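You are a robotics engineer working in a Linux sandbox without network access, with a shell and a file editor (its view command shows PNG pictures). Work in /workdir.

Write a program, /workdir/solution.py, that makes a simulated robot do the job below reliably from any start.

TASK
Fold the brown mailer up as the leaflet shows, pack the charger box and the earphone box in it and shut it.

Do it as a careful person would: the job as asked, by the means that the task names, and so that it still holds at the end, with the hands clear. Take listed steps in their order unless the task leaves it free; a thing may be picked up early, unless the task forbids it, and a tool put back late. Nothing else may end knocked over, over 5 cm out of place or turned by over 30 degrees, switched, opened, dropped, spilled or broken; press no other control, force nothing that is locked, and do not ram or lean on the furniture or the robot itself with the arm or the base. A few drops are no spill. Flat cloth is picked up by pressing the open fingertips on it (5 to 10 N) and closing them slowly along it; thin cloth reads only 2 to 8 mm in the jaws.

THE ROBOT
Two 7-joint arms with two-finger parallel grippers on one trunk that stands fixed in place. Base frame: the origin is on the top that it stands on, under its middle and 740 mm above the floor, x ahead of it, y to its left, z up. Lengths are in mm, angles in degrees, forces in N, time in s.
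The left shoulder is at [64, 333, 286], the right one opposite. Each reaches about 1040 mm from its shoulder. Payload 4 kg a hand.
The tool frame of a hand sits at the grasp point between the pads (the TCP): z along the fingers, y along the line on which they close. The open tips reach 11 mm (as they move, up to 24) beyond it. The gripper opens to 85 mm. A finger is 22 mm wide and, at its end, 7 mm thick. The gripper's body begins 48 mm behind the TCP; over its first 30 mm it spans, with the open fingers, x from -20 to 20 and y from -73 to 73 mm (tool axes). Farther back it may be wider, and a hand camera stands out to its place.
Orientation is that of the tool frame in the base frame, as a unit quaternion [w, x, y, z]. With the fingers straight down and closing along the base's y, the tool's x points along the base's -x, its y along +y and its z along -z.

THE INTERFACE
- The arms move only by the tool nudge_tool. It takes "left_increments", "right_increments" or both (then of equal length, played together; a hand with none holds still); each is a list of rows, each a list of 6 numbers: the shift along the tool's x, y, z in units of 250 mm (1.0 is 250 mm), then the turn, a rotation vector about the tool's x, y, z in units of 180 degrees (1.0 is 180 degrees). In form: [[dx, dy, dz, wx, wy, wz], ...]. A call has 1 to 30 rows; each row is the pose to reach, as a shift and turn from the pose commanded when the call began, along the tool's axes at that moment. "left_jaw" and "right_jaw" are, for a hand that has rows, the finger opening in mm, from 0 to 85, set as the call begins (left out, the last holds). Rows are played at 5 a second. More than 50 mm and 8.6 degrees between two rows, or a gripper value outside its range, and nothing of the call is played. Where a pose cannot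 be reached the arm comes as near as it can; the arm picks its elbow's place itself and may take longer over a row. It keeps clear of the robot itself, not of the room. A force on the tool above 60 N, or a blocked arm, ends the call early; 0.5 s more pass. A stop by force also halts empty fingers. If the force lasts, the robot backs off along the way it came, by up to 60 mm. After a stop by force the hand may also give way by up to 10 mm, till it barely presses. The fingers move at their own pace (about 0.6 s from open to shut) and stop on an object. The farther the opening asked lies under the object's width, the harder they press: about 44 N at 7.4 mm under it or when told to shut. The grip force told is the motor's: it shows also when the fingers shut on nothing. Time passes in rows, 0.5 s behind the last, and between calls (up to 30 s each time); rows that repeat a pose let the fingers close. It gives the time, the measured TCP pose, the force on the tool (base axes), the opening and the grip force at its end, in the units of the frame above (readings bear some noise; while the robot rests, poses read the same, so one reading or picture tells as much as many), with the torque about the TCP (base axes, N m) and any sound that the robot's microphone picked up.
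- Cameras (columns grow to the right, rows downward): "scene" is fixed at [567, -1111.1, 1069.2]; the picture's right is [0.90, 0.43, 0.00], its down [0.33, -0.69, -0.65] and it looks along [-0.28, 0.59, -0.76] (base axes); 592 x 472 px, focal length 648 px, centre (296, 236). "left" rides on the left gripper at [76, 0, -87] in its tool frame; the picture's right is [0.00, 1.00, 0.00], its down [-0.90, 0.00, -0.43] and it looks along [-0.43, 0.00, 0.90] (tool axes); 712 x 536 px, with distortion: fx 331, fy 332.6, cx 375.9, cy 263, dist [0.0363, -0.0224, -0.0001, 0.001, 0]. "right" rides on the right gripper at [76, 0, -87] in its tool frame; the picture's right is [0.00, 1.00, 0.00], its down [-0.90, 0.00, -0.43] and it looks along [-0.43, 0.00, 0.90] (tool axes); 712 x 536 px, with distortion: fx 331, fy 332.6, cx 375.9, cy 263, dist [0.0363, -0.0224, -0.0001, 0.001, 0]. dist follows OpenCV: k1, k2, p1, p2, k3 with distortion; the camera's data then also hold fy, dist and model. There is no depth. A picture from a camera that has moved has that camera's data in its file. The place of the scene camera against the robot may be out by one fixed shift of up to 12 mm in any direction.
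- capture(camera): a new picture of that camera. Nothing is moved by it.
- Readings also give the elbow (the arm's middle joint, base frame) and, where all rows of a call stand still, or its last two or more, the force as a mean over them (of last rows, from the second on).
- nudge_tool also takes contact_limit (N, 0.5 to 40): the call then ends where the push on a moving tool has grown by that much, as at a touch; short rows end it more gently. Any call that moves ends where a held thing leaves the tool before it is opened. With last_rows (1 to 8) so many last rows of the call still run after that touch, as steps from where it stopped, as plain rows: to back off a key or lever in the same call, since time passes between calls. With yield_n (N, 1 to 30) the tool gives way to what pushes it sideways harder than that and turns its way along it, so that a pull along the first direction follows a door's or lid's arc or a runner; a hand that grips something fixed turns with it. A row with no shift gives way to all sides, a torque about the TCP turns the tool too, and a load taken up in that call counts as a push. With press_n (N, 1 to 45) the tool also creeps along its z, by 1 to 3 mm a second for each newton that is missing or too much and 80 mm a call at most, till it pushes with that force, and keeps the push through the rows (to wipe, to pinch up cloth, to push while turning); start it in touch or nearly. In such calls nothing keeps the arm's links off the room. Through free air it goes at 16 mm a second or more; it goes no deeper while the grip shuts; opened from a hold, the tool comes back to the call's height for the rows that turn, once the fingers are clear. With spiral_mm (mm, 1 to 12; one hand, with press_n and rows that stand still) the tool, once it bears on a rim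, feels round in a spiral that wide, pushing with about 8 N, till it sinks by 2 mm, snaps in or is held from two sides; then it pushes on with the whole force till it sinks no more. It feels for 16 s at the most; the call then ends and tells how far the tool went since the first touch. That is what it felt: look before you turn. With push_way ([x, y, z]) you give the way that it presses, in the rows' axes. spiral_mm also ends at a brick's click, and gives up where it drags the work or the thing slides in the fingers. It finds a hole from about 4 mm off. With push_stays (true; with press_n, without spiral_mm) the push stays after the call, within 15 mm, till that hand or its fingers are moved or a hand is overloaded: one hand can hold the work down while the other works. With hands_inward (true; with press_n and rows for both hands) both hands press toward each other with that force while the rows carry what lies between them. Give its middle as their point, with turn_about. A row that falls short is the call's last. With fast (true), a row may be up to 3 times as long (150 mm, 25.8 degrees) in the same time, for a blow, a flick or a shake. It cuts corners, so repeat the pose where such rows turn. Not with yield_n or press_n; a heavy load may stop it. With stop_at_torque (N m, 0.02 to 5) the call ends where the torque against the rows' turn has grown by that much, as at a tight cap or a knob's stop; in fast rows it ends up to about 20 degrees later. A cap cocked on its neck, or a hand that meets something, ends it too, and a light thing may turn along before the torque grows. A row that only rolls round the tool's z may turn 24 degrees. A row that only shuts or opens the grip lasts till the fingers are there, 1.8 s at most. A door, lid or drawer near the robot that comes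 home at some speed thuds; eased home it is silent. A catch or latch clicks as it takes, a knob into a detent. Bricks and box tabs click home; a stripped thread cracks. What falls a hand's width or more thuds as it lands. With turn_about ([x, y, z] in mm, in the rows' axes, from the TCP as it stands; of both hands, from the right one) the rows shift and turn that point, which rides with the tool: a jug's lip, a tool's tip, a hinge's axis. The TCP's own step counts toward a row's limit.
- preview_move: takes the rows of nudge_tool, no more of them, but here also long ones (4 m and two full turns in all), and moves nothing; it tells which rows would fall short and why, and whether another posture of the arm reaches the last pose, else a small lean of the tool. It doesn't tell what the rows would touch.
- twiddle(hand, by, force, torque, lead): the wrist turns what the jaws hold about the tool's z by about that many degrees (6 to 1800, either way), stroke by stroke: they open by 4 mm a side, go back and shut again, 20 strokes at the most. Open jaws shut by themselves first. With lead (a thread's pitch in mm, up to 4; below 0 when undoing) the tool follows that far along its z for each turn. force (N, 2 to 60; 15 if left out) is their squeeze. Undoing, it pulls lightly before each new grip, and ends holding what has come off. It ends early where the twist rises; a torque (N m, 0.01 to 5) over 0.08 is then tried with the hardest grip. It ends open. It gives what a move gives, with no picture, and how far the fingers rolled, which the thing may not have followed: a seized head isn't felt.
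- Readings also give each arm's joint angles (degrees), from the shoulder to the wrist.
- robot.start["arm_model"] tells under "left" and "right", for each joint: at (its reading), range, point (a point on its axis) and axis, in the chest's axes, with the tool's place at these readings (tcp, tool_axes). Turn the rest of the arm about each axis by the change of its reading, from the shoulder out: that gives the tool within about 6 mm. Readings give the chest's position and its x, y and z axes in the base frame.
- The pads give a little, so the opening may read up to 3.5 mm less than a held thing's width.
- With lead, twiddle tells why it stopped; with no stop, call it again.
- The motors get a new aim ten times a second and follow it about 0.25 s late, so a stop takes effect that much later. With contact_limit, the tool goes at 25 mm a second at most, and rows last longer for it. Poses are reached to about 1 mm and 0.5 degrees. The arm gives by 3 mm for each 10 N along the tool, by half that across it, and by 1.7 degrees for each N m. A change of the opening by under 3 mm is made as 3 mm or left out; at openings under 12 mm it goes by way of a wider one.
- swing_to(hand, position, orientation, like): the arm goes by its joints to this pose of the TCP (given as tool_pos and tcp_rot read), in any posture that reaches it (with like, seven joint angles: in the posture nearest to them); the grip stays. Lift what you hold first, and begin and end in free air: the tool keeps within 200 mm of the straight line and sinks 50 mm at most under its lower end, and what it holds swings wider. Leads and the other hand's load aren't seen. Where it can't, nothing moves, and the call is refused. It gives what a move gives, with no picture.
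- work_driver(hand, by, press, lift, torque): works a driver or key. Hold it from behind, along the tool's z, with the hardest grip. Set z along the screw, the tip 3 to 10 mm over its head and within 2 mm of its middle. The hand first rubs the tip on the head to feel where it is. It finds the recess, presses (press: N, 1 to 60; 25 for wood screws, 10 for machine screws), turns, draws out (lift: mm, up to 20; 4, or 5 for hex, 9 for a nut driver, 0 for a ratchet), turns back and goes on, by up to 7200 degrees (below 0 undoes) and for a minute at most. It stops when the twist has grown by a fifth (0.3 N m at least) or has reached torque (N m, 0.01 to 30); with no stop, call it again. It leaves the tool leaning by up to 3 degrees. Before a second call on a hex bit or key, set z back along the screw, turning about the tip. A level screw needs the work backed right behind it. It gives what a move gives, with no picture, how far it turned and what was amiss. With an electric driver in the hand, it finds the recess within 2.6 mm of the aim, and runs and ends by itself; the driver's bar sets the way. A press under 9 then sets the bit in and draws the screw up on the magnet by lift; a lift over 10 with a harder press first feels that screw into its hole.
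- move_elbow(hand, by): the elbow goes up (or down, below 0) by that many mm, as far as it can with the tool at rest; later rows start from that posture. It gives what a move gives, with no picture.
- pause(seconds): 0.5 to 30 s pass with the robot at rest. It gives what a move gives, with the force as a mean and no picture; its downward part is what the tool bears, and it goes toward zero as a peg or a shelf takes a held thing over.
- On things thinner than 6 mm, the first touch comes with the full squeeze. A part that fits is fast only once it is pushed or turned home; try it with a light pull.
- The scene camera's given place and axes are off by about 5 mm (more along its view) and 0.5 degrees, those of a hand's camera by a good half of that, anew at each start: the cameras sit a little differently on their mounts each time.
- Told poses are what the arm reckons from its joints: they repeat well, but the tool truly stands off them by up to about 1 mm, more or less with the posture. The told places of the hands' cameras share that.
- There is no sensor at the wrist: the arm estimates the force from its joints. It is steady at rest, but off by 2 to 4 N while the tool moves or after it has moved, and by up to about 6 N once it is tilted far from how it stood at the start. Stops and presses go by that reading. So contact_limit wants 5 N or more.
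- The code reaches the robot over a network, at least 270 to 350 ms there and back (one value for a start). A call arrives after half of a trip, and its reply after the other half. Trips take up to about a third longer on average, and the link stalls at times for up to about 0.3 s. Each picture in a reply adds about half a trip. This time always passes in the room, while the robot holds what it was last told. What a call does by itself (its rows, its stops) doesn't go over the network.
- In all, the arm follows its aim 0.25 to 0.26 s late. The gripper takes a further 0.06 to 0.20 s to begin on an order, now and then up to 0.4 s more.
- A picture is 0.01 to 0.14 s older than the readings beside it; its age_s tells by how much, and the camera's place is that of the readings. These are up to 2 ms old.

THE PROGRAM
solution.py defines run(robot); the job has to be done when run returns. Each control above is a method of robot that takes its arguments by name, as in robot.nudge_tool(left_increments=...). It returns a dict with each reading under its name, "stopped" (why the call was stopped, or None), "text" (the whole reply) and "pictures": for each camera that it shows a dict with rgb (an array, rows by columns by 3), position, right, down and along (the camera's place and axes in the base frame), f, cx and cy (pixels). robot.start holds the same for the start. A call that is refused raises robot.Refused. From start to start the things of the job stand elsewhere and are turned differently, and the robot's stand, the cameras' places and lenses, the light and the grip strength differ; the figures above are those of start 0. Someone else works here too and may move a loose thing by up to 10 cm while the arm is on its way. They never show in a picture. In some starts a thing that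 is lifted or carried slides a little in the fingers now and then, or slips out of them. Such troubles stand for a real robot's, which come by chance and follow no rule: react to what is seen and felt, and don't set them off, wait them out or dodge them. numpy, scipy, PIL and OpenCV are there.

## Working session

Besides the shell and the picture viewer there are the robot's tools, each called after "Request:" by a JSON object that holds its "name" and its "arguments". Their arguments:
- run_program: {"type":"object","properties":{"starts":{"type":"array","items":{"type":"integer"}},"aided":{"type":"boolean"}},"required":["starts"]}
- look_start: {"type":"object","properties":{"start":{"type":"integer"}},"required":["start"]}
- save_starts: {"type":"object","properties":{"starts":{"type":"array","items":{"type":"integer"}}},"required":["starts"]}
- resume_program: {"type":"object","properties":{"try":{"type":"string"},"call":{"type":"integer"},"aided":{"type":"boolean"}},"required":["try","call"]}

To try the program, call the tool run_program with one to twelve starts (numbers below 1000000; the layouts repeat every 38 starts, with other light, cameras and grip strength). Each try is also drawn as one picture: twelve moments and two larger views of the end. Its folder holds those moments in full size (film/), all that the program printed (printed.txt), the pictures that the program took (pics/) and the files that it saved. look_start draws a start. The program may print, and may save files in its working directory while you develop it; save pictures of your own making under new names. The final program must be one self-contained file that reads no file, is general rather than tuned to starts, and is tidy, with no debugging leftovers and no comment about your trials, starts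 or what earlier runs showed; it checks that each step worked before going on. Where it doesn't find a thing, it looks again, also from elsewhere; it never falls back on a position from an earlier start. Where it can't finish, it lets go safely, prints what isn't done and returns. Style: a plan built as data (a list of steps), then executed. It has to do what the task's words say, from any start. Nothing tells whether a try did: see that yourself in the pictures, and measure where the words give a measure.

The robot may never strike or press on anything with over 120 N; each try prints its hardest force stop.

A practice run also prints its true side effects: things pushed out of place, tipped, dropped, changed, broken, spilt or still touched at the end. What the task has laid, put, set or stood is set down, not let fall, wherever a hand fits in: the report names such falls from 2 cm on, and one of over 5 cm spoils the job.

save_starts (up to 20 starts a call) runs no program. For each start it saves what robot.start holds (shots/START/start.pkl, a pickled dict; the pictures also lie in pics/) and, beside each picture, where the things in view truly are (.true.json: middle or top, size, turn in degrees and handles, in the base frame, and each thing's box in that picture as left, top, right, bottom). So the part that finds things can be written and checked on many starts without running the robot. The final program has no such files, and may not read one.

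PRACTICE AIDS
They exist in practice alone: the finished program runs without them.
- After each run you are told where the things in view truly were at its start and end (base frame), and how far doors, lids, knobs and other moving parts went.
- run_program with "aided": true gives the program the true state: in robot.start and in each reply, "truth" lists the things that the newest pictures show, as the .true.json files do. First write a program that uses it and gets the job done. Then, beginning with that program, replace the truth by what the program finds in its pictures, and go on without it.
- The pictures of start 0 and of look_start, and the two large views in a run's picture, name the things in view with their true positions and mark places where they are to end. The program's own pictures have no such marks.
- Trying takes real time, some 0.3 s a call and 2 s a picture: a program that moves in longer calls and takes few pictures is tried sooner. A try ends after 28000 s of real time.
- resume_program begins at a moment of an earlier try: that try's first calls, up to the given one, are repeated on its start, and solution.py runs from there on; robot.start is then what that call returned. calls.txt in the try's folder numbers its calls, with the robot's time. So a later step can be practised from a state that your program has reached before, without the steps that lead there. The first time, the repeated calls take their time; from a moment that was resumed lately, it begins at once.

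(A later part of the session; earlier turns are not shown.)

```bash
cd /workdir && cat src/p1_robot.py
```

```text
"""Fold the brown mailer, pack the charger box and the earphone box, and shut it.

Lengths are in mm and angles in degrees.  A hand's pose is seven numbers: the place of the
closed fingertips (x, y, z), the heading of the tool's x axis, the lean of the tool's body
away from the vertical (toward x, toward y) and the opening of the jaws.
"""
import itertools
import re
from dataclasses import dataclass, field, replace

import cv2
import numpy as np
from scipy.optimize import least_squares
from scipy.sparse import coo_matrix
from scipy.sparse.csgraph import dijkstra
from scipy.spatial import ConvexHull
from scipy.spatial.transform import Rotation

# ---------------------------------------------------------------- geometry

X, Y, Z, YAW, LEAN_X, LEAN_Y, JAW = range(7)
UP = np.array([0.0, 0.0, 1.0])


def sin(angle):
    return np.sin(np.radians(angle))


def cos(angle):
    return np.cos(np.radians(angle))


def heading(x, y):
    return np.degrees(np.arctan2(y, x))


def wrap(angle):
    return (angle + 180.0) % 360.0 - 180.0


def norm(vectors):
    return np.sqrt(np.einsum("...i,...i", vectors, vectors))


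def stack(*parts):
    return np.stack(np.broadcast_arrays(*parts), -1).astype(float)


def turned(xy, angle):
    c, s = cos(angle), sin(angle)
    return stack(c * xy[..., 0] - s * xy[..., 1], s * xy[..., 0] + c * xy[..., 1])


def to_base(place, points):
    """Points given in the frame of a place on the table (x, y, heading), in the base frame."""
    xy = turned(points, place[..., 2]) + place[..., :2]
    return stack(xy[..., 0], xy[..., 1], points[..., 2])


def to_local(place, points):
    xy = turned(points[..., :2] - place[..., :2], -place[..., 2])
    return stack(xy[..., 0], xy[..., 1], points[..., 2])


def pose(x, y, z, yaw, lean=0.0, toward=0.0, jaw=0.0):
    return stack(x, y, z, yaw, lean * cos(toward), lean * sin(toward), jaw)


def placed(place, poses):
    """Hand poses given in the frame of a place, in the base frame."""
    tip = to_base(place, poses[..., :3])
    lean = turned(poses[..., LEAN_X:JAW], place[..., 2])
    return stack(tip[..., 0], tip[..., 1], tip[..., 2], poses[..., YAW] + place[..., 2],
                 lean[..., 0], lean[..., 1], poses[..., JAW])


def shifted(poses, x=0.0, y=0.0, z=0.0):
    return poses + np.array([x, y, z, 0, 0, 0, 0])


def with_jaw(poses, jaw):
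    poses = poses.copy()
    poses[..., JAW] = jaw
    return poses


def hand_axes(poses):
    """The tool's x axis, its side and its way from the fingertips to the wrist, as rows."""
    lean = np.hypot(poses[..., LEAN_X], poses[..., LEAN_Y])
    toward = heading(poses[..., LEAN_X], poses[..., LEAN_Y])
    up = stack(sin(lean) * cos(toward), sin(lean) * sin(toward), cos(lean))
    ahead = stack(cos(toward) * cos(lean), sin(toward) * cos(lean), -sin(lean))
    aside = stack(-sin(toward), cos(toward), 0.0)
    c, s = cos(poses[..., YAW] - toward)[..., None], sin(poses[..., YAW] - toward)[..., None]
    return np.stack([c * ahead + s * aside, c * aside - s * ahead, up], -2)


def tool_frame(hand_pose):
    """The TCP and the rotation matrix of the tool frame."""
    x, side, up = hand_axes(hand_pose)
    return hand_pose[:3] + TIP * up, np.stack([x, -side, -up], 1)


def pose_of(tcp, quaternion, jaw):
    matrix = Rotation.from_quat(np.roll(quaternion, -1)).as_matrix()
    up = -matrix[:, 2]
    lean, toward = np.degrees(np.arccos(min(up[2], 1.0))), heading(up[0], up[1])
    unturned = hand_axes(pose(0, 0, 0, 0, lean, toward))
    yaw = heading(matrix[:, 0] @ unturned[0], matrix[:, 0] @ unturned[1])
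    return pose(*(np.asarray(tcp) - TIP * up), yaw, lean, toward, jaw)


def box_gap(points, low, high):
    """Signed distance from points to an axis-aligned box."""
    out = np.maximum(low - points, points - high)
    return norm(np.maximum(out, 0.0)) + np.minimum(out.max(-1), 0.0)


def rod_gap(points, start, end):
    along = end - start
    share = np.clip((points - start) @ along / (along @ along), 0.0, 1.0)
    return norm(points - start - share[..., None] * along)


# ---------------------------------------------------------------- the robot's body

HANDS = ("left", "right")
OTHER = {"left": "right", "right": "left"}
SIGN = {"left": 1.0, "right": -1.0}
SHOULDER = {hand: np.array([60.0, 330.0 * SIGN[hand], 286.0]) for hand in HANDS}
UPPER_ARM, FOREARM, HAND_LENGTH = 421.0, 314.0, 335.0
TIP = 24.0                                  # from the TCP to the closed fingertips

# Balls that cover a hand: x, side, height, radius, sideways shift for each mm of opening.
HAND_BALLS = np.array(
    [(0, s * y, h, r, s * k) for s in (1, -1) for y, h, r, k in (
        (1, 13, 13, 0.53), (4, 34, 14, 0.5), (22, 60, 18, 0.3), (41, 86, 20, 0.1),
        (22, 108, 24, 0.05))]
    + [(80, 0, 122, 23, 0), (52, 0, 140, 18, 0), (58, 22, 175, 25, 0), (58, -22, 175, 25, 0),
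       (-42, 0, 124, 22, 0), (0, 0, 148, 42, 0), (0, 0, 192, 42, 0), (0, 0, 238, 42, 0),
       (0, 0, 286, 45, 0), (0, 0, 335, 50, 0)], float)
FOREARM_SHARES = np.array([0.25, 0.5, 0.75, 1.0])
UPPER_ARM_SHARES = np.array([0.2, 0.4, 0.6, 0.8])
RADII = np.r_[HAND_BALLS[:, 3], 46, 46, 48, 58, 50, 50, 50, 50]
IN_HAND = len(HAND_BALLS)
ELBOW = IN_HAND + len(FOREARM_SHARES) - 1

# Rods that cover what stands still: start, end, radius.
STAND = [(np.array(a, float), np.array(b, float), r) for a, b, r in (
    ((60, 330, 0), (60, 330, 290), 52), ((60, -330, 0), (60, -330, 290), 52),
    ((0, 0, 0), (0, 0, 50), 48), ((-70, 0, 95), (42, 0, 95), 32),
    ((-10, 0, 90), (-125, 0, 620), 24), ((-90, 0, 680), (-60, 0, 690), 80))]


def hand_balls(poses, axes=None):
    axes = hand_axes(poses) if axes is None else axes
    spread = HAND_BALLS[:, 1] + HAND_BALLS[:, 4] * poses[..., JAW, None]
    return poses[..., None, :3] + stack(HAND_BALLS[:, 0], spread, HAND_BALLS[:, 2]) @ axes


def posture(hand, poses):
    """With the elbow up: the arm's balls, its room to the joints' limits, its last joint."""
    axes = hand_axes(poses)
    up = axes[..., 2, :]
    wrist = poses[..., :3] + HAND_LENGTH * up
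    span = wrist - SHOULDER[hand]
    length = norm(span)
    way = heading(span[..., 0], span[..., 1])
    out = np.hypot(span[..., 0], span[..., 1])
    bend = (UPPER_ARM ** 2 + length ** 2 - FOREARM ** 2) / (2 * UPPER_ARM * length)
    rise = heading(out, span[..., 2]) + np.degrees(np.arccos(np.clip(bend, -1, 1)))
    elbow = SHOULDER[hand] + UPPER_ARM * stack(cos(rise) * cos(way), cos(rise) * sin(way),
                                               sin(rise))
    forearm = (wrist - elbow) / norm(wrist - elbow)[..., None]
    across = stack(-sin(way), cos(way), 0.0)
    tilt = -(up * forearm).sum(-1)
    joint6 = np.degrees(np.arccos(np.clip(tilt, -1, 1)))
    joint5 = heading(-(up * np.cross(across, forearm)).sum(-1), -(up * across).sum(-1))
    joint7 = heading((axes[..., 0, :] * forearm).sum(-1), (axes[..., 1, :] * forearm).sum(-1))
    room = np.min([length - 250, 728 - length, out - 110, 2 * (114 - joint6), 3 * (joint6 - 6),
                   115 - np.abs(joint5), 1.5 * (170 - np.abs(joint7)), 3 * (150 - np.abs(way))], 0)
    balls = np.concatenate([
        hand_balls(poses, axes),
        wrist[..., None, :] + FOREARM_SHARES[:, None] * (elbow - wrist)[..., None, :],
        elbow[..., None, :] + UPPER_ARM_SHARES[:, None] * (SHOULDER[hand] - elbow)[..., None, :]],
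        -2)
    return balls, room, joint7


def stand_gap(balls):
    """The gap from an arm's hand and forearm to the arms' bases and the mast."""
    moving = slice(0, IN_HAND + len(FOREARM_SHARES))
    return np.min([(rod_gap(balls[..., moving, :], a, b) - RADII[moving]).min(-1) - r
                   for a, b, r in STAND], 0)


def mutual_gap(one, other):
    square = ((one ** 2).sum(-1)[..., :, None] + (other ** 2).sum(-1)[..., None, :]
              - 2 * one @ np.swapaxes(other, -1, -2))
    gaps = np.sqrt(np.maximum(square, 0.0))
    return (gaps - RADII[:one.shape[-2], None] - RADII[:other.shape[-2]]).min((-1, -2))


def way_from_base(hand, poses):
    wrist = poses[..., :3] + HAND_LENGTH * hand_axes(poses)[..., 2, :] - SHOULDER[hand]
    return heading(wrist[..., 0], wrist[..., 1])


def unwound(hand, hand_pose, twist=None):
    """The same pose, its heading counted so that the wrist's dead angle is never crossed."""
    hand_pose = hand_pose.copy()
    twist = posture(hand, hand_pose)[2] if twist is None else twist
    near = way_from_base(hand, hand_pose) - twist
    hand_pose[YAW] = near + wrap(hand_pose[YAW] - near)
    return hand_pose


def steps_between(start, end, step, turn):
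    change = end - start
    return int(np.ceil(max(norm(change[:3]) / step, norm(change[LEAN_X:JAW]) / turn,
                           norm(change[YAW:JAW]) / turn, 1e-6)))


def dense(keys, step=45.0, turn=8.0):
    """Poses along straight lines through the keys, without the first key."""
    path = []
    for start, end in zip(keys, keys[1:]):
        count = steps_between(start, end, step, turn)
        path += [start + (end - start) * (k + 1) / count for k in range(count)]


class Halt(Exception):
    """The step at hand can't go on."""


class Arms:
    """Plays hand poses on the robot and keeps track of what each hand was last told."""

    def __init__(self, robot):
        self.robot = robot
        self.reading = robot.start
        self.told = {hand: self.measured(hand) for hand in HANDS}
        for hand in HANDS:
            self.told[hand][JAW] = min(self.told[hand][JAW], 85.0)
        self.sounds = []

    def measured(self, hand):
        found = pose_of(self.reading[hand + "_tool_pos"], self.reading[hand + "_tcp_rot"],
                        self.gap(hand))
        return unwound(hand, found, SIGN[hand] * self.reading[hand + "_joint angles"][6])

    def gap(self, hand):
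        return self.reading[hand + "_finger_gap"]

    def force(self, hand):
        return np.array(self.reading[hand + "_contact_force"])

    def lag(self, hand):
        """How far the fingertips are kept from where they were told to be."""
        return (self.told[hand] - self.measured(hand))[:3]

    def settle(self, hand):
        """In free air, count from where the hand truly is."""
        self.told[hand][:JAW] = self.measured(hand)[:JAW]

    def take(self, reply):
        self.reading = reply
        if reply.get("sound"):
            self.sounds.append(str(reply["sound"]))

    def rows(self, hand, path):
        tcp, matrix = tool_frame(self.told[hand])
        frames = [tool_frame(p) for p in path]
        return [np.r_[(p - tcp) @ matrix / 250,
                      Rotation.from_matrix(matrix.T @ m).as_rotvec() / np.pi].tolist()
                for p, m in frames]

    def play(self, paths, excuses=4, **options):
        """Play dense paths, one a hand.  Returns why they were stopped, or None.

        The robot also stops where parted fingers merely part from the card; that is excused.
        """
        count = max(len(path) for path in paths.values())
        paths = {hand: path[np.minimum(np.arange(count), len(path) - 1)]
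                 for hand, path in paths.items()}
        start = 0
        while start < count:
            end = min(start + 30, count)
            for hand, path in paths.items():
                same = ((path[start:end, JAW] == path[start, JAW])
                        & (np.abs(path[start:end, YAW] - path[start, YAW]) < 140))
                end = start + (len(same) if same.all() else int(same.argmin()))
            call = dict(options)
            for hand, path in paths.items():
                call[hand + "_increments"] = self.rows(hand, path[start:end])
                if path[start, JAW] != self.told[hand][JAW]:
                    call[hand + "_jaw"] = float(path[start, JAW])
            self.take(self.robot.nudge_tool(**call))
            stopped = self.reading["stopped"]
            for hand, path in paths.items():
                self.told[hand] = path[end - 1].copy()
                if stopped or f"{hand} hand out of reach" in self.reading["text"]:
                    self.settle(hand)
            brushed = re.search(r"row (\d+) \((\w+) hand\): the held thing left", stopped or "")
            if brushed and self.told[brushed[2]][JAW] > 0 and excuses:
                rest = {hand: self.path(hand, path[start + int(brushed[1]) - 1:])
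                        for hand, path in paths.items()}
                return self.play(rest, excuses - 1, **options)
            if stopped:
                return stopped
            start = end
        return None

    def path(self, hand, keys, step=45.0, turn=8.0):
        """A dense path from the hand's pose through the keys; the jaws change at once."""
        path, last = [], self.told[hand]
        for key in np.reshape(keys, (-1, 7)):
            key = unwound(hand, key)
            path.append(with_jaw(dense([last, key], step, turn), key[JAW]))
            last = key
        return np.concatenate(path)

    def move(self, hand, keys, step=45.0, turn=8.0, **options):
        return self.play({hand: self.path(hand, keys, step, turn)}, **options)

    def push(self, hand, keys, way, force, **options):
        """Go through the keys while pushing that way with that force."""
        way = tool_frame(self.told[hand])[1].T @ way
        stopped = self.move(hand, keys, press_n=force, push_way=way.tolist(), **options)
        self.settle(hand)
        return stopped

    def wait(self, seconds):
        self.take(self.robot.pause(seconds=seconds))
```

```bash
cd /workdir && cat src/p2_world.py src/p3_steps.py
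```

```text
# ---------------------------------------------------------------- the things
# The mailer's own frame: u to the right, v toward the lid, from the middle of its floor.

@dataclass
class Panel:
    parent: str
    hinge: np.ndarray       # a point of its crease on the flat blank
    outward: float          # heading from the crease to its free end
    outline: np.ndarray

    def __post_init__(self):
        self.hinge = np.array([*self.hinge, CARD / 2])
        self.outline = np.array([(u, v, CARD / 2) for u, v in self.outline], float)
        self.sides = ConvexHull(self.outline[:, :2]).equations

    def gap(self, points):
        """Distance from points, given on the flat blank, to the panel."""
        aside = (points[..., :2] @ self.sides[:, :2].T + self.sides[:, 2]).max(-1)
        return np.hypot(np.maximum(aside, 0), points[..., 2] - CARD / 2) - CARD / 2


def mirrored(half):
    return half + [(-u, v) for u, v in reversed(half)]


def blank():
    """The panels of the flat blank, parents first."""
    panels = {
        "floor": Panel("", (0, 0), 0, mirrored([(98.3, -56.5), (98.3, 56.5)])),
        "front wall": Panel("floor", (0, -56.5), -90, mirrored(
            [(0, -109), (7, -112), (10, -119), (95, -119), (95, -56.5)])),
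        "back wall": Panel("floor", (0, 56.5), 90, mirrored([(95, 56.5), (95, 119.4)])),
        "lid": Panel("back wall", (0, 119.4), 90, mirrored([(86.9, 119.4), (86.9, 228.9)])),
        "flap": Panel("lid", (0, 228.9), 90, mirrored(
            [(84, 228.9), (84, 268), (79, 280), (67, 285)]))}
    ear = [(95, 59), (145, 59), (145, 102), (123, 117), (95, 117)]
    for side, s in SIDES.items():
        def add(name, parent, hinge, outline):
            panels[f"{side} {name}"] = Panel(parent, (s * hinge, 0), 90 - 90 * s,
                                             [(s * u, v) for u, v in outline])
        add("front ear", "front wall", 95, [(u, -v) for u, v in ear])
        add("back ear", "back wall", 95, ear)
        add("wing", "lid", 86.9, [(86.9, 121), (100, 124.4), (117, 136.4), (132, 154.4),
                                  (143, 171.4), (143, 203), (86.9, 222)])
        add("outer wall", "floor", 98.3, [(98.3, -57), (161.3, -57), (161.3, 57), (98.3, 57)])
        add("wall top", f"{side} outer wall", 161.3,
            [(161.3, -54), (168.2, -54), (168.2, 54), (161.3, 54)])
        add("inner wall", f"{side} wall top", 168.2,
            [(168.2, -53), (230, -51), (230, 51), (168.2, 53)])
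    return panels


CARD = 3.0
SIDES = {"left": -1, "right": 1}
PANELS = blank()
FLAT = {name: 0.0 for name in PANELS}
BOXES = {"charger box": np.array([98.0, 52.0, 20.0]), "earphone box": np.array([78.0, 50.0, 18.0])}
TABLE = np.array([700.0, 375.0])            # half sizes; the wall runs along its +y edge
LEAFLET = np.array([210.0, 96.5, 265.0])    # half sizes and height; it faces -y
LEAFLET_RAKE = 26.8                         # its board leans back by this much


def panel_frames(folds):
    """For each panel, the rotation and shift that take it from the flat blank to its place."""
    frames = {"": (np.eye(3), np.zeros(3))}
    for name, panel in PANELS.items():
        axis = np.array([sin(panel.outward), -cos(panel.outward), 0.0])
        turn = cv2.Rodrigues(axis * np.radians(folds[name]))[0]
        matrix, shift = frames[panel.parent]
        frames[name] = matrix @ turn, matrix @ (panel.hinge - turn @ panel.hinge) + shift
    return frames


def outlines(folds):
    frames = panel_frames(folds)
    return {name: panel.outline @ frames[name][0].T + frames[name][1]
            for name, panel in PANELS.items()}


def card_gap(points, folds, names=PANELS):
    """The distance from points, given in the mailer's frame, to those panels."""
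    frames = panel_frames(folds)
    return np.min([PANELS[name].gap((points - frames[name][1]) @ frames[name][0])
                   for name in names], 0)


def hand_gap(balls, folds, names=PANELS):
    """The gap from a hand's balls, given in the mailer's frame, to those panels."""
    return (card_gap(balls, folds, names) - RADII[:IN_HAND]).min(-1)


def card_points(folds):
    """Points all round the panels' edges."""
    points = []
    for outline in outlines(folds).values():
        for a, b in zip(outline, np.roll(outline, -1, 0)):
            points += list(np.linspace(a, b, int(norm(b - a) // 35) + 1, endpoint=False))
    return thinned(np.array(points), 18)


def thinned(points, spacing):
    return points[np.unique(np.round(points / spacing), axis=0, return_index=True)[1]]


@dataclass
class Scene:
    """Where things stand; each place is x, y and a heading."""
    table: np.ndarray = None
    leaflet: np.ndarray = None
    mailer: np.ndarray = None
    folds: dict = field(default_factory=FLAT.copy)
    boxes: dict = field(default_factory=dict)       # those that lie on the table
    packed: list = field(default_factory=list)

    def room_gap(self, points):
        """Distance from points to the wall and the leaflet."""
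        gap = TABLE[1] - to_local(self.table, points)[..., 1]
        if self.leaflet is None:
            return gap
        p = to_local(self.leaflet, points)
        board = p[..., 2] * sin(LEAFLET_RAKE) - (p[..., 1] + LEAFLET[1]) * cos(LEAFLET_RAKE)
        return np.minimum(gap, np.maximum(board, box_gap(p, -LEAFLET, LEAFLET)))

    def box_gap(self, points, name):
        half = BOXES[name] * [0.5, 0.5, 1.0]
        return box_gap(to_local(self.boxes[name], points), -half, half)

    def inset(self, points):
        """How far points lie within the table's edges."""
        return (TABLE - np.abs(to_local(self.table, points)[..., :2])).min(-1)

    def reach(self, hand, poses):
        """For poses of a hand: its arm's balls, the room that it has, its last joint."""
        balls, room, twist = posture(hand, poses)
        near = room > -15
        some = balls[near]
        room[near] = np.min([room[near], stand_gap(some) - 8,
                             (self.room_gap(some) - RADII).min(-1) - 8], 0)
        return balls, room, twist


# ---------------------------------------------------------------- the steps of the job
# All poses here are in the mailer's frame.  One hand works, the other holds the card down.

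@dataclass
class Stroke:
    keys: np.ndarray
    step: float = 12.0      # mm a row
    dwell: float = 0.0      # seconds to stay at its end
    bears: float = 0.0      # the force with which it bears on an edge of the card
    toward: float = 0.0     # the heading of that force
    exact: bool = False     # whether to make up at its end for what the arms give way
    onward: bool = False    # whether it keeps what was made up before it
    tilt: float = 0.0       # by how much the holding hand raises the mailer's right end
    presses: float = 0.0    # the force with which it presses down at its end

    def __post_init__(self):
        self.keys = np.reshape(self.keys, (-1, 7))


@dataclass
class Fold:
    """A step that folds panels: the ways to work it, and where the card may be held."""
    name: str
    ways: list              # each a list of strokes that begins and ends in free air
    holds: np.ndarray
    sets: dict              # the angles at which it leaves its panels
    passes: list = ()       # angles on the way, of which the holding hand keeps clear
    spare: list = ()        # panels of which the working hand keeps clear
    line: tuple = None      # the heading of its hardest push, and how far aside it may be held

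    def prepare(self, before):
        """Work out which ways go with which holds, given the folds made before."""
        self.before, self.after = before, {**before, **self.sets}
        paths = [dense(np.concatenate([s.keys for s in way]), 14, 8) for way in self.ways]
        self.samples = np.array([path[spread_out(path, 6)] for path in paths])
        holding = hand_balls(self.holds)
        coming = hand_balls(np.array([drawn_back(self.holds, by) for by in range(0, 81, 16)]))
        clear = np.min(
            [holding_gap(coming, self.holds, before, PANELS).min(0)]
            + [holding_gap(holding, self.holds, {**before, **angles}, PANELS)
               for angles in (self.sets, *self.passes)], 0)
        self.fits = np.array([mutual_gap(hand_balls(path)[:, None], holding).min(0)
                              for path in paths]) - ARMS_APART
        if self.spare:
            states = before, {**before, "back wall": before["back wall"] - 10}
            gaps = [[min(hand_gap(hand_balls(path), folds, self.spare).min() for folds in states)]
                    for path in paths]
            self.fits = np.minimum(self.fits, 4 * np.array(gaps) - 6)
        aside = np.zeros(self.fits.shape)
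        if self.line:
            offsets = turned(self.holds - np.array([way[1].keys[0] for way in self.ways])[:, None],
                             -self.line[0])[..., 1]
            aside = np.where(pinches(self.holds), 20, 36 * np.abs(offsets) / self.line[1])
        self.fits = np.minimum(self.fits, np.minimum(5 * clear + 5, 4 * (44 - aside)))
        ways, holds = self.fits.max(1) > 0, self.fits.max(0) > 0
        self.ways = [way for way, good in zip(self.ways, ways) if good]
        self.samples, self.holds = self.samples[ways], self.holds[holds]
        self.fits = self.fits[ways][:, holds]
        self.awkward = 0.05 * (2 * norm(self.samples[..., LEAN_X:JAW]).min(-1)[:, None]
                               + norm(self.holds[:, LEAN_X:JAW]) + aside[ways][:, holds])

    def rooms(self, scene, places):
        return best_ways(scene, self, places)[:, 0]


ARMS_APART = 14.0
HOLD_FORCE, HOLD_OPENING = 34.0, 44.0
GRIP_HEIGHT, GRIP_OPENING = 26.0, 34.0
WALL_BEND, WALL_DWELL = 148.0, 12.0     # a wall bent over this far springs back to upright


def spread_out(path, count):
    """Indices of a few poses that stand for a whole path."""
    marks = hand_balls(path)[:, [0, -1]].reshape(len(path), -1)
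    chosen = [int(path[:, Z].argmin())]
    while len(chosen) < count:
        chosen.append(int(norm(marks[:, None] - marks[chosen]).min(1).argmax()))
    return sorted(chosen)


def pinches(holds):
    return holds[..., JAW] == GRIP_OPENING


def backs(holds):
    return holds[..., JAW] == 0


def holding_gap(balls, holds, folds, names):
    """The gap from a holding hand to the raised panels, but for the one that it holds."""
    raised = [name for name, outline in outlines(folds).items()
              if name in names and outline[:, 2].max() > 8]
    return np.min([hand_gap(balls, folds, [name])
                   + 99 * (pinches(holds) & (name == "front wall"))
                   + 8 * (backs(holds) & (name == "back wall")) for name in raised]
                  + [np.full(balls.shape[:-2], 99.0)], 0)


def drawn_back(poses, by):
    """The same poses, drawn back along the tool."""
    poses = poses.copy()
    poses[..., :3] += by * hand_axes(poses)[..., 2, :]
    return poses


def holds_at(spots, leans=None, opening=HOLD_OPENING):
    """Poses that set both parted fingertips on the card, with the hand leaning all ways."""
    leans = leans or [(lean, toward) for lean in (0, 16, 30)
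                      for toward in range(0, 360 if lean else 180, 30)]
    return np.array([pose(u, v, 8 * sin(lean) - 1, toward + yaw, lean, toward, opening)
                     for u, v in spots for lean, toward in leans for yaw in (0, 180)])


def grips_on(name, spots, leans):
    """Poses that pinch the upright front wall or flap, leaning along it."""
    v = PANELS[name].hinge[1]
    return np.array([pose(u, v, GRIP_HEIGHT, yaw, lean, 0, GRIP_OPENING) for u in spots
                     for lean in leans for yaw in (0, 180)])


def holds_in_tray(s):
    """Pinches on the front wall, toward one end of the tray."""
    return grips_on("front wall", (0, s * 25, s * 52), s * np.array([-24, -12, 0, 12, 24, 36]))


def tilted(hold, angle):
    """A pinch on the front wall, moved so that it tips the mailer up on one end."""
    rise = (hold[X] + 120 * np.sign(angle)) * sin(angle)
    return shifted(hold, x=-hold[Z] * sin(angle), z=rise) - angle * np.eye(7)[LEAN_X]


def pressing(hand, hold, depth):
    """The pose to ask for so that the arm, giving way by that depth, bears straight down."""
    outward = hold[:2] - SHOULDER[hand][:2]
    return shifted(hold, *(-0.3 * depth * outward / norm(outward)), -depth)


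@dataclass
class Blade:
    """The shut fingers set across a crease; they touch the card with their inner edge."""
    origin: tuple           # a point of the crease
    outward: float
    camera_out: bool
    along: float            # lean along the crease

    def at(self, out, z, lean=0.0):
        """The pose with that edge so far out from the crease, the hand leaning outward."""
        tilt = turned(stack(lean, self.along), self.outward)
        key = stack(0, 0, 0, self.outward + (0 if self.camera_out else 180),
                    tilt[..., 0], tilt[..., 1], 0)
        across = hand_axes(key)[..., 0, :] * (1 if self.camera_out else -1)
        edge = to_base(np.array([*self.origin, self.outward]), stack(out, 0, z))
        tip = edge + 11 * across + UP * 7 * abs(sin(self.along))
        return key * np.ones(tip.shape[:-1] + (1,)) + np.pad(tip, [(0, 0)] * (tip.ndim - 1) + [(0, 4)])

    def on(self, angle, radius, lean=0.0):
        """The pose with that edge on the underside of a panel folded to that angle."""
        return self.at(*underside(angle, radius), lean)


def underside(angle, radius):
    return (radius * cos(angle) + CARD / 2 * sin(angle),
            radius * sin(angle) + CARD / 2 * (1 - cos(angle)))


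def blades(origins, outward, alongs=(-20, 0, 20)):
    return [Blade(origin, outward, camera_out, along) for origin in origins
            for camera_out in (True, False) for along in alongs]


def pick_up(blade, length, angle, force):
    """Strokes that lift a flat panel by friction, let it sink back and get the fingers under."""
    turn = np.r_[0, 0, 0, 0, 1, 2, 4, np.arange(7, angle + 1, 3.5)]
    clear = length + 10
    return [Stroke([blade.at(clear, 45), blade.at(clear, 10)], 30),
            Stroke([blade.at(clear, -1), blade.at(length, -1)], 4),
            Stroke(shifted(blade.on(turn, length), z=-1), bears=force, toward=blade.outward + 180),
            Stroke([blade.at(clear, 16), blade.at(clear, 2), blade.at(length - 3, 2)], 10)]


def crease(blade, length, force, most, dwell, lean):
    """Fold a flat panel over to that angle and let it spring back."""
    rising, over = np.arange(20, 91, 10), np.linspace(90, most, 10)
    out, z = underside(rising, length)
    back = np.linspace(most, 80, 6)
    leaning = lambda angle: lean * np.clip((angle - 80) / 50, 0, 1)
    return pick_up(blade, length, 38.5, force) + [
        Stroke(np.r_[blade.at(out - 2, z - 14), blade.on(over, length - 13, leaning(over))],
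               12, dwell, exact=True),
        Stroke(np.r_[blade.on(back, length - 13, leaning(back)),
                     [blade.at(length, length - 13), blade.at(length, length + 30)]], 18)]


def crease_step(name, length, force, spots, most, dwell, rest, held):
    panel = PANELS[name]
    origins = [panel.hinge[:2] + spot for spot in np.array(spots, float)]
    ways = [crease(blade, length, force, most, dwell, lean)
            for blade in blades(origins, panel.outward) for lean in (0, 18)[:1 + (most > 120)]]
    return Fold(name, ways, holds_at(held), {name: rest}, [{name: 120}, {name: most}],
                line=(panel.outward, 32))


def flap_step():
    return crease_step("flap", 56, 13, [(-35, 0), (0, 0), (35, 0)], 108, 0, 55,
                       [(u, 145) for u in (-30, 0, 30)])


def front_step():
    step = crease_step("front wall", 62.5, 14, [(-32, 0), (32, 0)], WALL_BEND, WALL_DWELL, 90,
                       [(u, 25) for u in (-30, 0, 30)])
    step.sets.update({f"{side} front ear": -15 for side in SIDES})
    return step


def holds_on_sides():
    """Holds on the flat side panels, beyond the sweep of the wings."""
    return np.concatenate([
        holds_at([(s * 168, 0), (s * 188, 0)], [(0, 0)] + [
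            (lean, 90 - 90 * s + turn) for lean in (14, 28) for turn in (-45, 0, 45)], 62)
        for s in SIDES.values()])


def raise_step():
    """Draw the lid up by its flap, so that the back wall stays raised."""
    ways = []
    for s, along, yaw in itertools.product(SIDES.values(), (-24, -12, 0, 12), (0, 180)):
        def grip(angle, jaw=0.0):
            lean = -0.25 * np.asarray(angle, float)
            return stack(s * 50, 56.5 + 171.5 * cos(angle) + GRIP_HEIGHT * sin(lean),
                         171.5 * sin(angle) + GRIP_HEIGHT * cos(lean), yaw, s * along, lean, jaw)
        start, end = grip(0, GRIP_OPENING), grip(50, GRIP_OPENING)
        edge = shifted(drawn_back(start, 16), y=28)
        ways.append([Stroke([drawn_back(edge, 42), edge, start], 15), Stroke(grip(0)),
                     Stroke(grip(np.linspace(8, 98, 11)), 14, 4), Stroke(grip([82, 66, 50]), 20),
                     Stroke(end), Stroke(drawn_back(end, 60), 20)])
    return Fold("lid", ways, holds_on_sides(), {"back wall": 48, "flap": 45}, [{"back wall": 98}],
                line=(90, 135))


def back_step():
    """Get behind the back wall and push it over, lid and all."""
    turn = np.linspace(75, WALL_BEND, 10)
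    push, radial = stack(0, -sin(turn), cos(turn)), stack(0, cos(turn), sin(turn))
    ways = []
    for s, along, yaw in itertools.product(SIDES.values(), (-24, -12, 0, 12), (0, 180)):
        arc = stack(0, 0, 0, yaw, s * along, np.interp(turn, (85, WALL_BEND), (34, 10)), 0)
        arc = touching(arc, [s * 72, 56.5, CARD / 2] + 52 * radial, push)
        behind = shifted(arc[0], y=62, z=-26)
        ways.append([Stroke([shifted(behind, y=45, z=45), behind], 25),
                     Stroke(arc, 12, WALL_DWELL, exact=True),
                     Stroke([*arc[::-1], shifted(arc[0], y=30, z=45)], 16)])
    sets = {"back wall": 90, **{f"{side} back ear": -15 for side in SIDES}}
    return Fold("back wall", ways, holds_on_sides(), sets,
                [{"back wall": angle} for angle in (70, 110, 130, WALL_BEND)], line=(90, 120))


FINGERS = np.array([(x, y, h) for x in (-11, 11) for y, h in
                    ((7, 0), (-7, 0), (13, 6), (-13, 6), (13, 30), (-13, 30))], float)


def touching(poses, spots, ways):
    """These poses, moved so that the shut fingers push the card that way at those spots."""
    width = (FINGERS @ hand_axes(poses) * ways[..., None, :]).sum(-1).max(-1) + CARD / 2
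    poses[..., :3] = spots - ways * width[..., None]
    return poses


def swing_step(name, radius, height, most, dwell, spare):
    """Push an ear or a wing round its upright crease."""
    hinge = PANELS[name].hinge
    s, e = np.sign(hinge[X]), -1 if "front" in name else 1
    turn = np.r_[0, 0, np.arange(30, 150, 20), most]
    radius = np.interp(turn, (0, 90), (radius + 7, radius))
    push = stack(-s * sin(turn), -e * cos(turn), 0)
    spot = stack(hinge[X] + s * radius * cos(turn), e * (56.5 - radius * sin(turn)), height)
    spot[0] -= 34 * push[0]
    out, along = 90 - 90 * s, -90 * e
    swing = lambda share: np.interp(turn, (20, 150), (out, out + share * wrap(along - out)))
    leans = [(0, 0), (18, out), (18, 90), (18, -90), (20, swing(1)), (28, swing(1))]
    arcs = [pose(0 * turn, 0, 0, yaw, lean, toward)
            for yaw in range(0, 360, 45) for lean, toward in leans]
    arcs += [pose(0, 0, 0, swing(roll) + yaw, np.interp(turn, (30, 110), leans), swing(share))
             for leans in ((30, 24), (38, 26), (45, 32)) for share in (0.75, 1)
             for roll in (0.5, 1) for yaw in (-25, 0, 25)]
    ways = []
    for arc in arcs:
        arc = touching(arc, spot, push)
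        away = shifted(arc[4], s * 8)
        ways.append([Stroke([drawn_back(arc[0], 65), arc[0]], 30), Stroke(arc, 12, dwell),
                     Stroke([*arc[:4:-1], away, drawn_back(away, 65)], 20)])
    return Fold(name, ways, holds_in_tray(-s), {name: 90}, spare=spare)


def ear_step(side, end):
    return swing_step(f"{side} {end} ear", 36, {"front": 27, "back": 16}[end], 162, 2,
                      ["lid", "flap", f"{side} wing"])


def wing_step(side):
    return swing_step(f"{side} wing", 42, 116, 162, 8, ["lid", "flap"])


def side_step(side):
    """Get under a side, crease it, roll it over the ears and press its tabs into their slots."""
    s, ways = SIDES[side], []
    for (yaw, forward), lean in itertools.product(((-90, 14), (-90, 22), (90, 30)), (18, 26)):
        def shut(*path):
            """Poses of the shut fingers: u, z and the lean outward."""
            u, z, out = np.array(path, float).T
            v = np.interp(z, (30, 70), (-6, -26))
            return stack(s * u, v, z + 11 * sin(forward) - 2, yaw, s * out, -forward, 0)

        def astride(*path):
            """Poses of the parted fingers: the outer tip's u and z, the lean, the opening."""
            u, z, out, jaw = np.array(path, float).T
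            keys = shut(*zip(u - jaw / 2 * cos(out), z + jaw / 2 * sin(out), out))
            return drawn_back(with_jaw(keys, jaw), -shortfall(jaw)[:, None])

        beside, behind, pushed = (pose(s * u, v, 128, yaw, 28, 90 - 90 * s)
                                  for u, v in ((205, 110), (120, 126), (120, 47)))
        upright = [Stroke([shifted(beside, y=-90), beside, shifted(behind, s * 30, 14), behind], 28),
                   Stroke(pushed, 14, 1),
                   Stroke([shifted(pushed, y=36), shifted(beside, y=-20), shifted(beside, y=-90)], 22)]
        ways.append([
            *upright,
            Stroke(shut((275, 70, lean), (262, 7, lean)), 25),
            Stroke(shut((229, 7, lean), (227, 18, lean)), 10, tilt=6.5 * s),
            Stroke(shut((208, 38, lean), (158, 90, lean), (125, 101, 18), (94, 102, 14), (69, 92, 6),
                        (54, 72, 0), (50, 54, 0), (49, 31, 0), (54, 19, 0)), 12, 3),
            Stroke(shut((48, 34, 0), (48, 70, 0), (70, 100, 8), (120, 112, 18), (165, 115, 30)), 22),
            *upright,
            Stroke(astride((189, 98, 35, 53))),
            Stroke(astride((151, 43, 35, 53), (128, 48, 30, 53), (112, 48, 22, 53), (102, 46, 12, 53),
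                           (101, 25, 0, 53), (101, 11, 0, 53), (101, 10, 0, 38), (101, 9, 0, 24)), 11),
            Stroke(shut((95.5, 8, 0))),
            Stroke(astride((110, 9, 0, 30), (110, 82, 0, 30)), 16),
            Stroke(shut((94, 80, 0), (94, 69, 0)), 6, presses=34),
            Stroke(drawn_back(shut((94, 69, 0)), 50), 20)])
    names = [f"{side} {part}" for part in ("outer wall", "wall top", "inner wall")]
    return Fold(f"{side} side", ways, holds_in_tray(-s), dict.fromkeys(names, 90),
                spare=["front wall", "lid", "flap"])


def shortfall(opening):
    """By how much parted fingertips fall short of shut ones."""
    return 13 * (opening / 85) ** 2.2


def backstops():
    """Poses that set the shut fingers behind the back wall."""
    leans = [(lean, toward) for lean in (26, 38) for toward in range(30, 151, 30)]
    keys = np.array([pose(u, 0, 0, yaw, *lean) for u in (-50, 0, 50) for lean in leans
                     for yaw in range(0, 360, 45)])
    return touching(keys, stack(keys[:, X], 57, 42), np.array([[0.0, -1.0, 0.0]]))


def on_lid(lid, radius):
    """The v and z of the lid's outer face at that distance from its crease."""
    return stack(56.5 - radius * sin(lid) + CARD / 2 * cos(lid),
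                 64.4 + radius * cos(lid) + CARD / 2 * sin(lid))


def shut_step(lid=0.0, flap=45.0):
    """Set the fingers astride the lid and its flap, tuck that in and press the lid home."""
    opening = 60.0
    lids = np.r_[lid, np.linspace(lid, 54, 7), 59, 66]
    total = lids + np.r_[flap, np.interp(range(7), (0, 1, 3, 6), (flap, 66, 90, 115)), 115, 113]
    outer = stack(cos(total), sin(total))
    front = (on_lid(lids, 109.5) - CARD / 2 * stack(cos(lids), sin(lids))
             + 41 * turned(outer, 90) + CARD / 2 * outer)
    front[0] += 30 * outer[0]
    under = ((on_lid(lids, 0) - front) * stack(cos(lids), sin(lids))).sum(-1)
    lean = np.maximum(lids - np.degrees(np.arccos(np.clip(under / opening, -1, 1))), -8)
    rear = np.r_[front + opening * stack(cos(lean), sin(lean)),
                 on_lid(np.array([69, 75, 83, 91.5]), np.array([70, 80, 80, 80]))]
    lean = np.r_[lean, 6, 4, 2, 0]
    middle = rear - opening / 2 * stack(cos(lean), sin(lean))
    ways = []
    for u, along, yaw in itertools.product((-40, 0, 40), (-14, 0, 14), (0, 180)):
        keys = stack(u, middle[:, 0], middle[:, 1] + 11 * abs(sin(along)), yaw, along, -lean, opening)
        keys = drawn_back(keys, -shortfall(opening))
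        ways.append([Stroke([drawn_back(keys[0], 30), keys[0]], 25), Stroke(keys[1:-6], 10),
                     Stroke(keys[-6:], 7, 15, exact=True), Stroke(shifted(keys[-1], y=-20, z=75), 10)])
    return Fold("shut", ways, backstops(), {"lid": 90, "flap": 90}, line=(90, 30))


BOX_OPENING = 74.0
BOX_GRIPS = np.array([stack(along, 0, 5 + 0.3 * abs(side), yaw, lean, side, BOX_OPENING)
                      for along in (0, -14, 14, -27, 27) for lean in (0, -12, 12, -24, 24, -36, 36)
                      for side in (0, -10, 10) for yaw in (0, 180)])


LOAD_RADIUS = 11.0


def load_of(name, grip):
    """Points all round a held box, along the hand's axes."""
    half = BOXES[name] / 2 - [7, 7, 0]
    points = np.array([(x, y, 1) for x in np.linspace(-1, 1, 5) for y in (-1, 0, 1)]) * half
    return (points - grip[:3]) @ hand_axes(grip).T


class Pack:
    """A step that sets a box down in the tray, lengthwise from front to back."""

    def __init__(self, name, u, aside=None):
        self.name, self.place = name, np.array([u, 0.0, -90.0])
        self.grips = np.array([pose(along, 0, 5.5, 0, lean, 0, BOX_OPENING)
                               for along, lean in ((0, 25), (-3, 29), (5, 20))])
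        width = BOXES[name][1]
        self.ways = []
        for down in with_jaw(shifted(placed(self.place, self.grips), z=CARD), 0):
            over, home = shifted(down, y=-3, z=76), shifted(down, y=6)
            free = with_jaw(home, width + 8)
            way = [Stroke([shifted(over, y=-50, z=6), over], 15),
                   Stroke([shifted(down, y=-3, z=45), shifted(down, z=8), down, home], 7),
                   Stroke(free), Stroke(shifted(free, y=-8, z=32), 12)]
            if aside:
                start, end = (shifted(down, edge - width / 2 - 13 - u, 3) for edge in (u - 7, aside))
                way += [Stroke([shifted(start, z=26), start, end, shifted(end, -8)], 8)]
            last = way[-1].keys[-1]
            self.ways.append(way + [Stroke([shifted(last, y=-12, z=45), shifted(last, y=-60, z=95)], 20)])

    def prepare(self, before):
        self.before = self.after = before
        paths = [dense(np.concatenate([s.keys for s in way]), 14, 8) for way in self.ways]
        self.samples = np.array([path[spread_out(path, 5)] for path in paths])

    def choices(self, scene, places):
        """The room that each hand has for each way at each place, the box's grip included."""
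        rooms = np.array([scene.reach(hand, placed(places[:, None, None], self.samples))[1].min(-1)
                          for hand in HANDS]).swapaxes(0, 1)
        if self.name in scene.boxes:
            rooms = np.minimum(rooms, [grip_room(scene, hand, self.name, self.grips) for hand in HANDS])
        lying = lying_room(scene, places, card_points(self.before))
        return np.minimum(rooms, 2 * lying[:, None, None] + 6) - np.arange(len(self.ways))

    def rooms(self, scene, places):
        return in_chunks(lambda some: self.choices(scene, some).max((1, 2)), places, 500)
```

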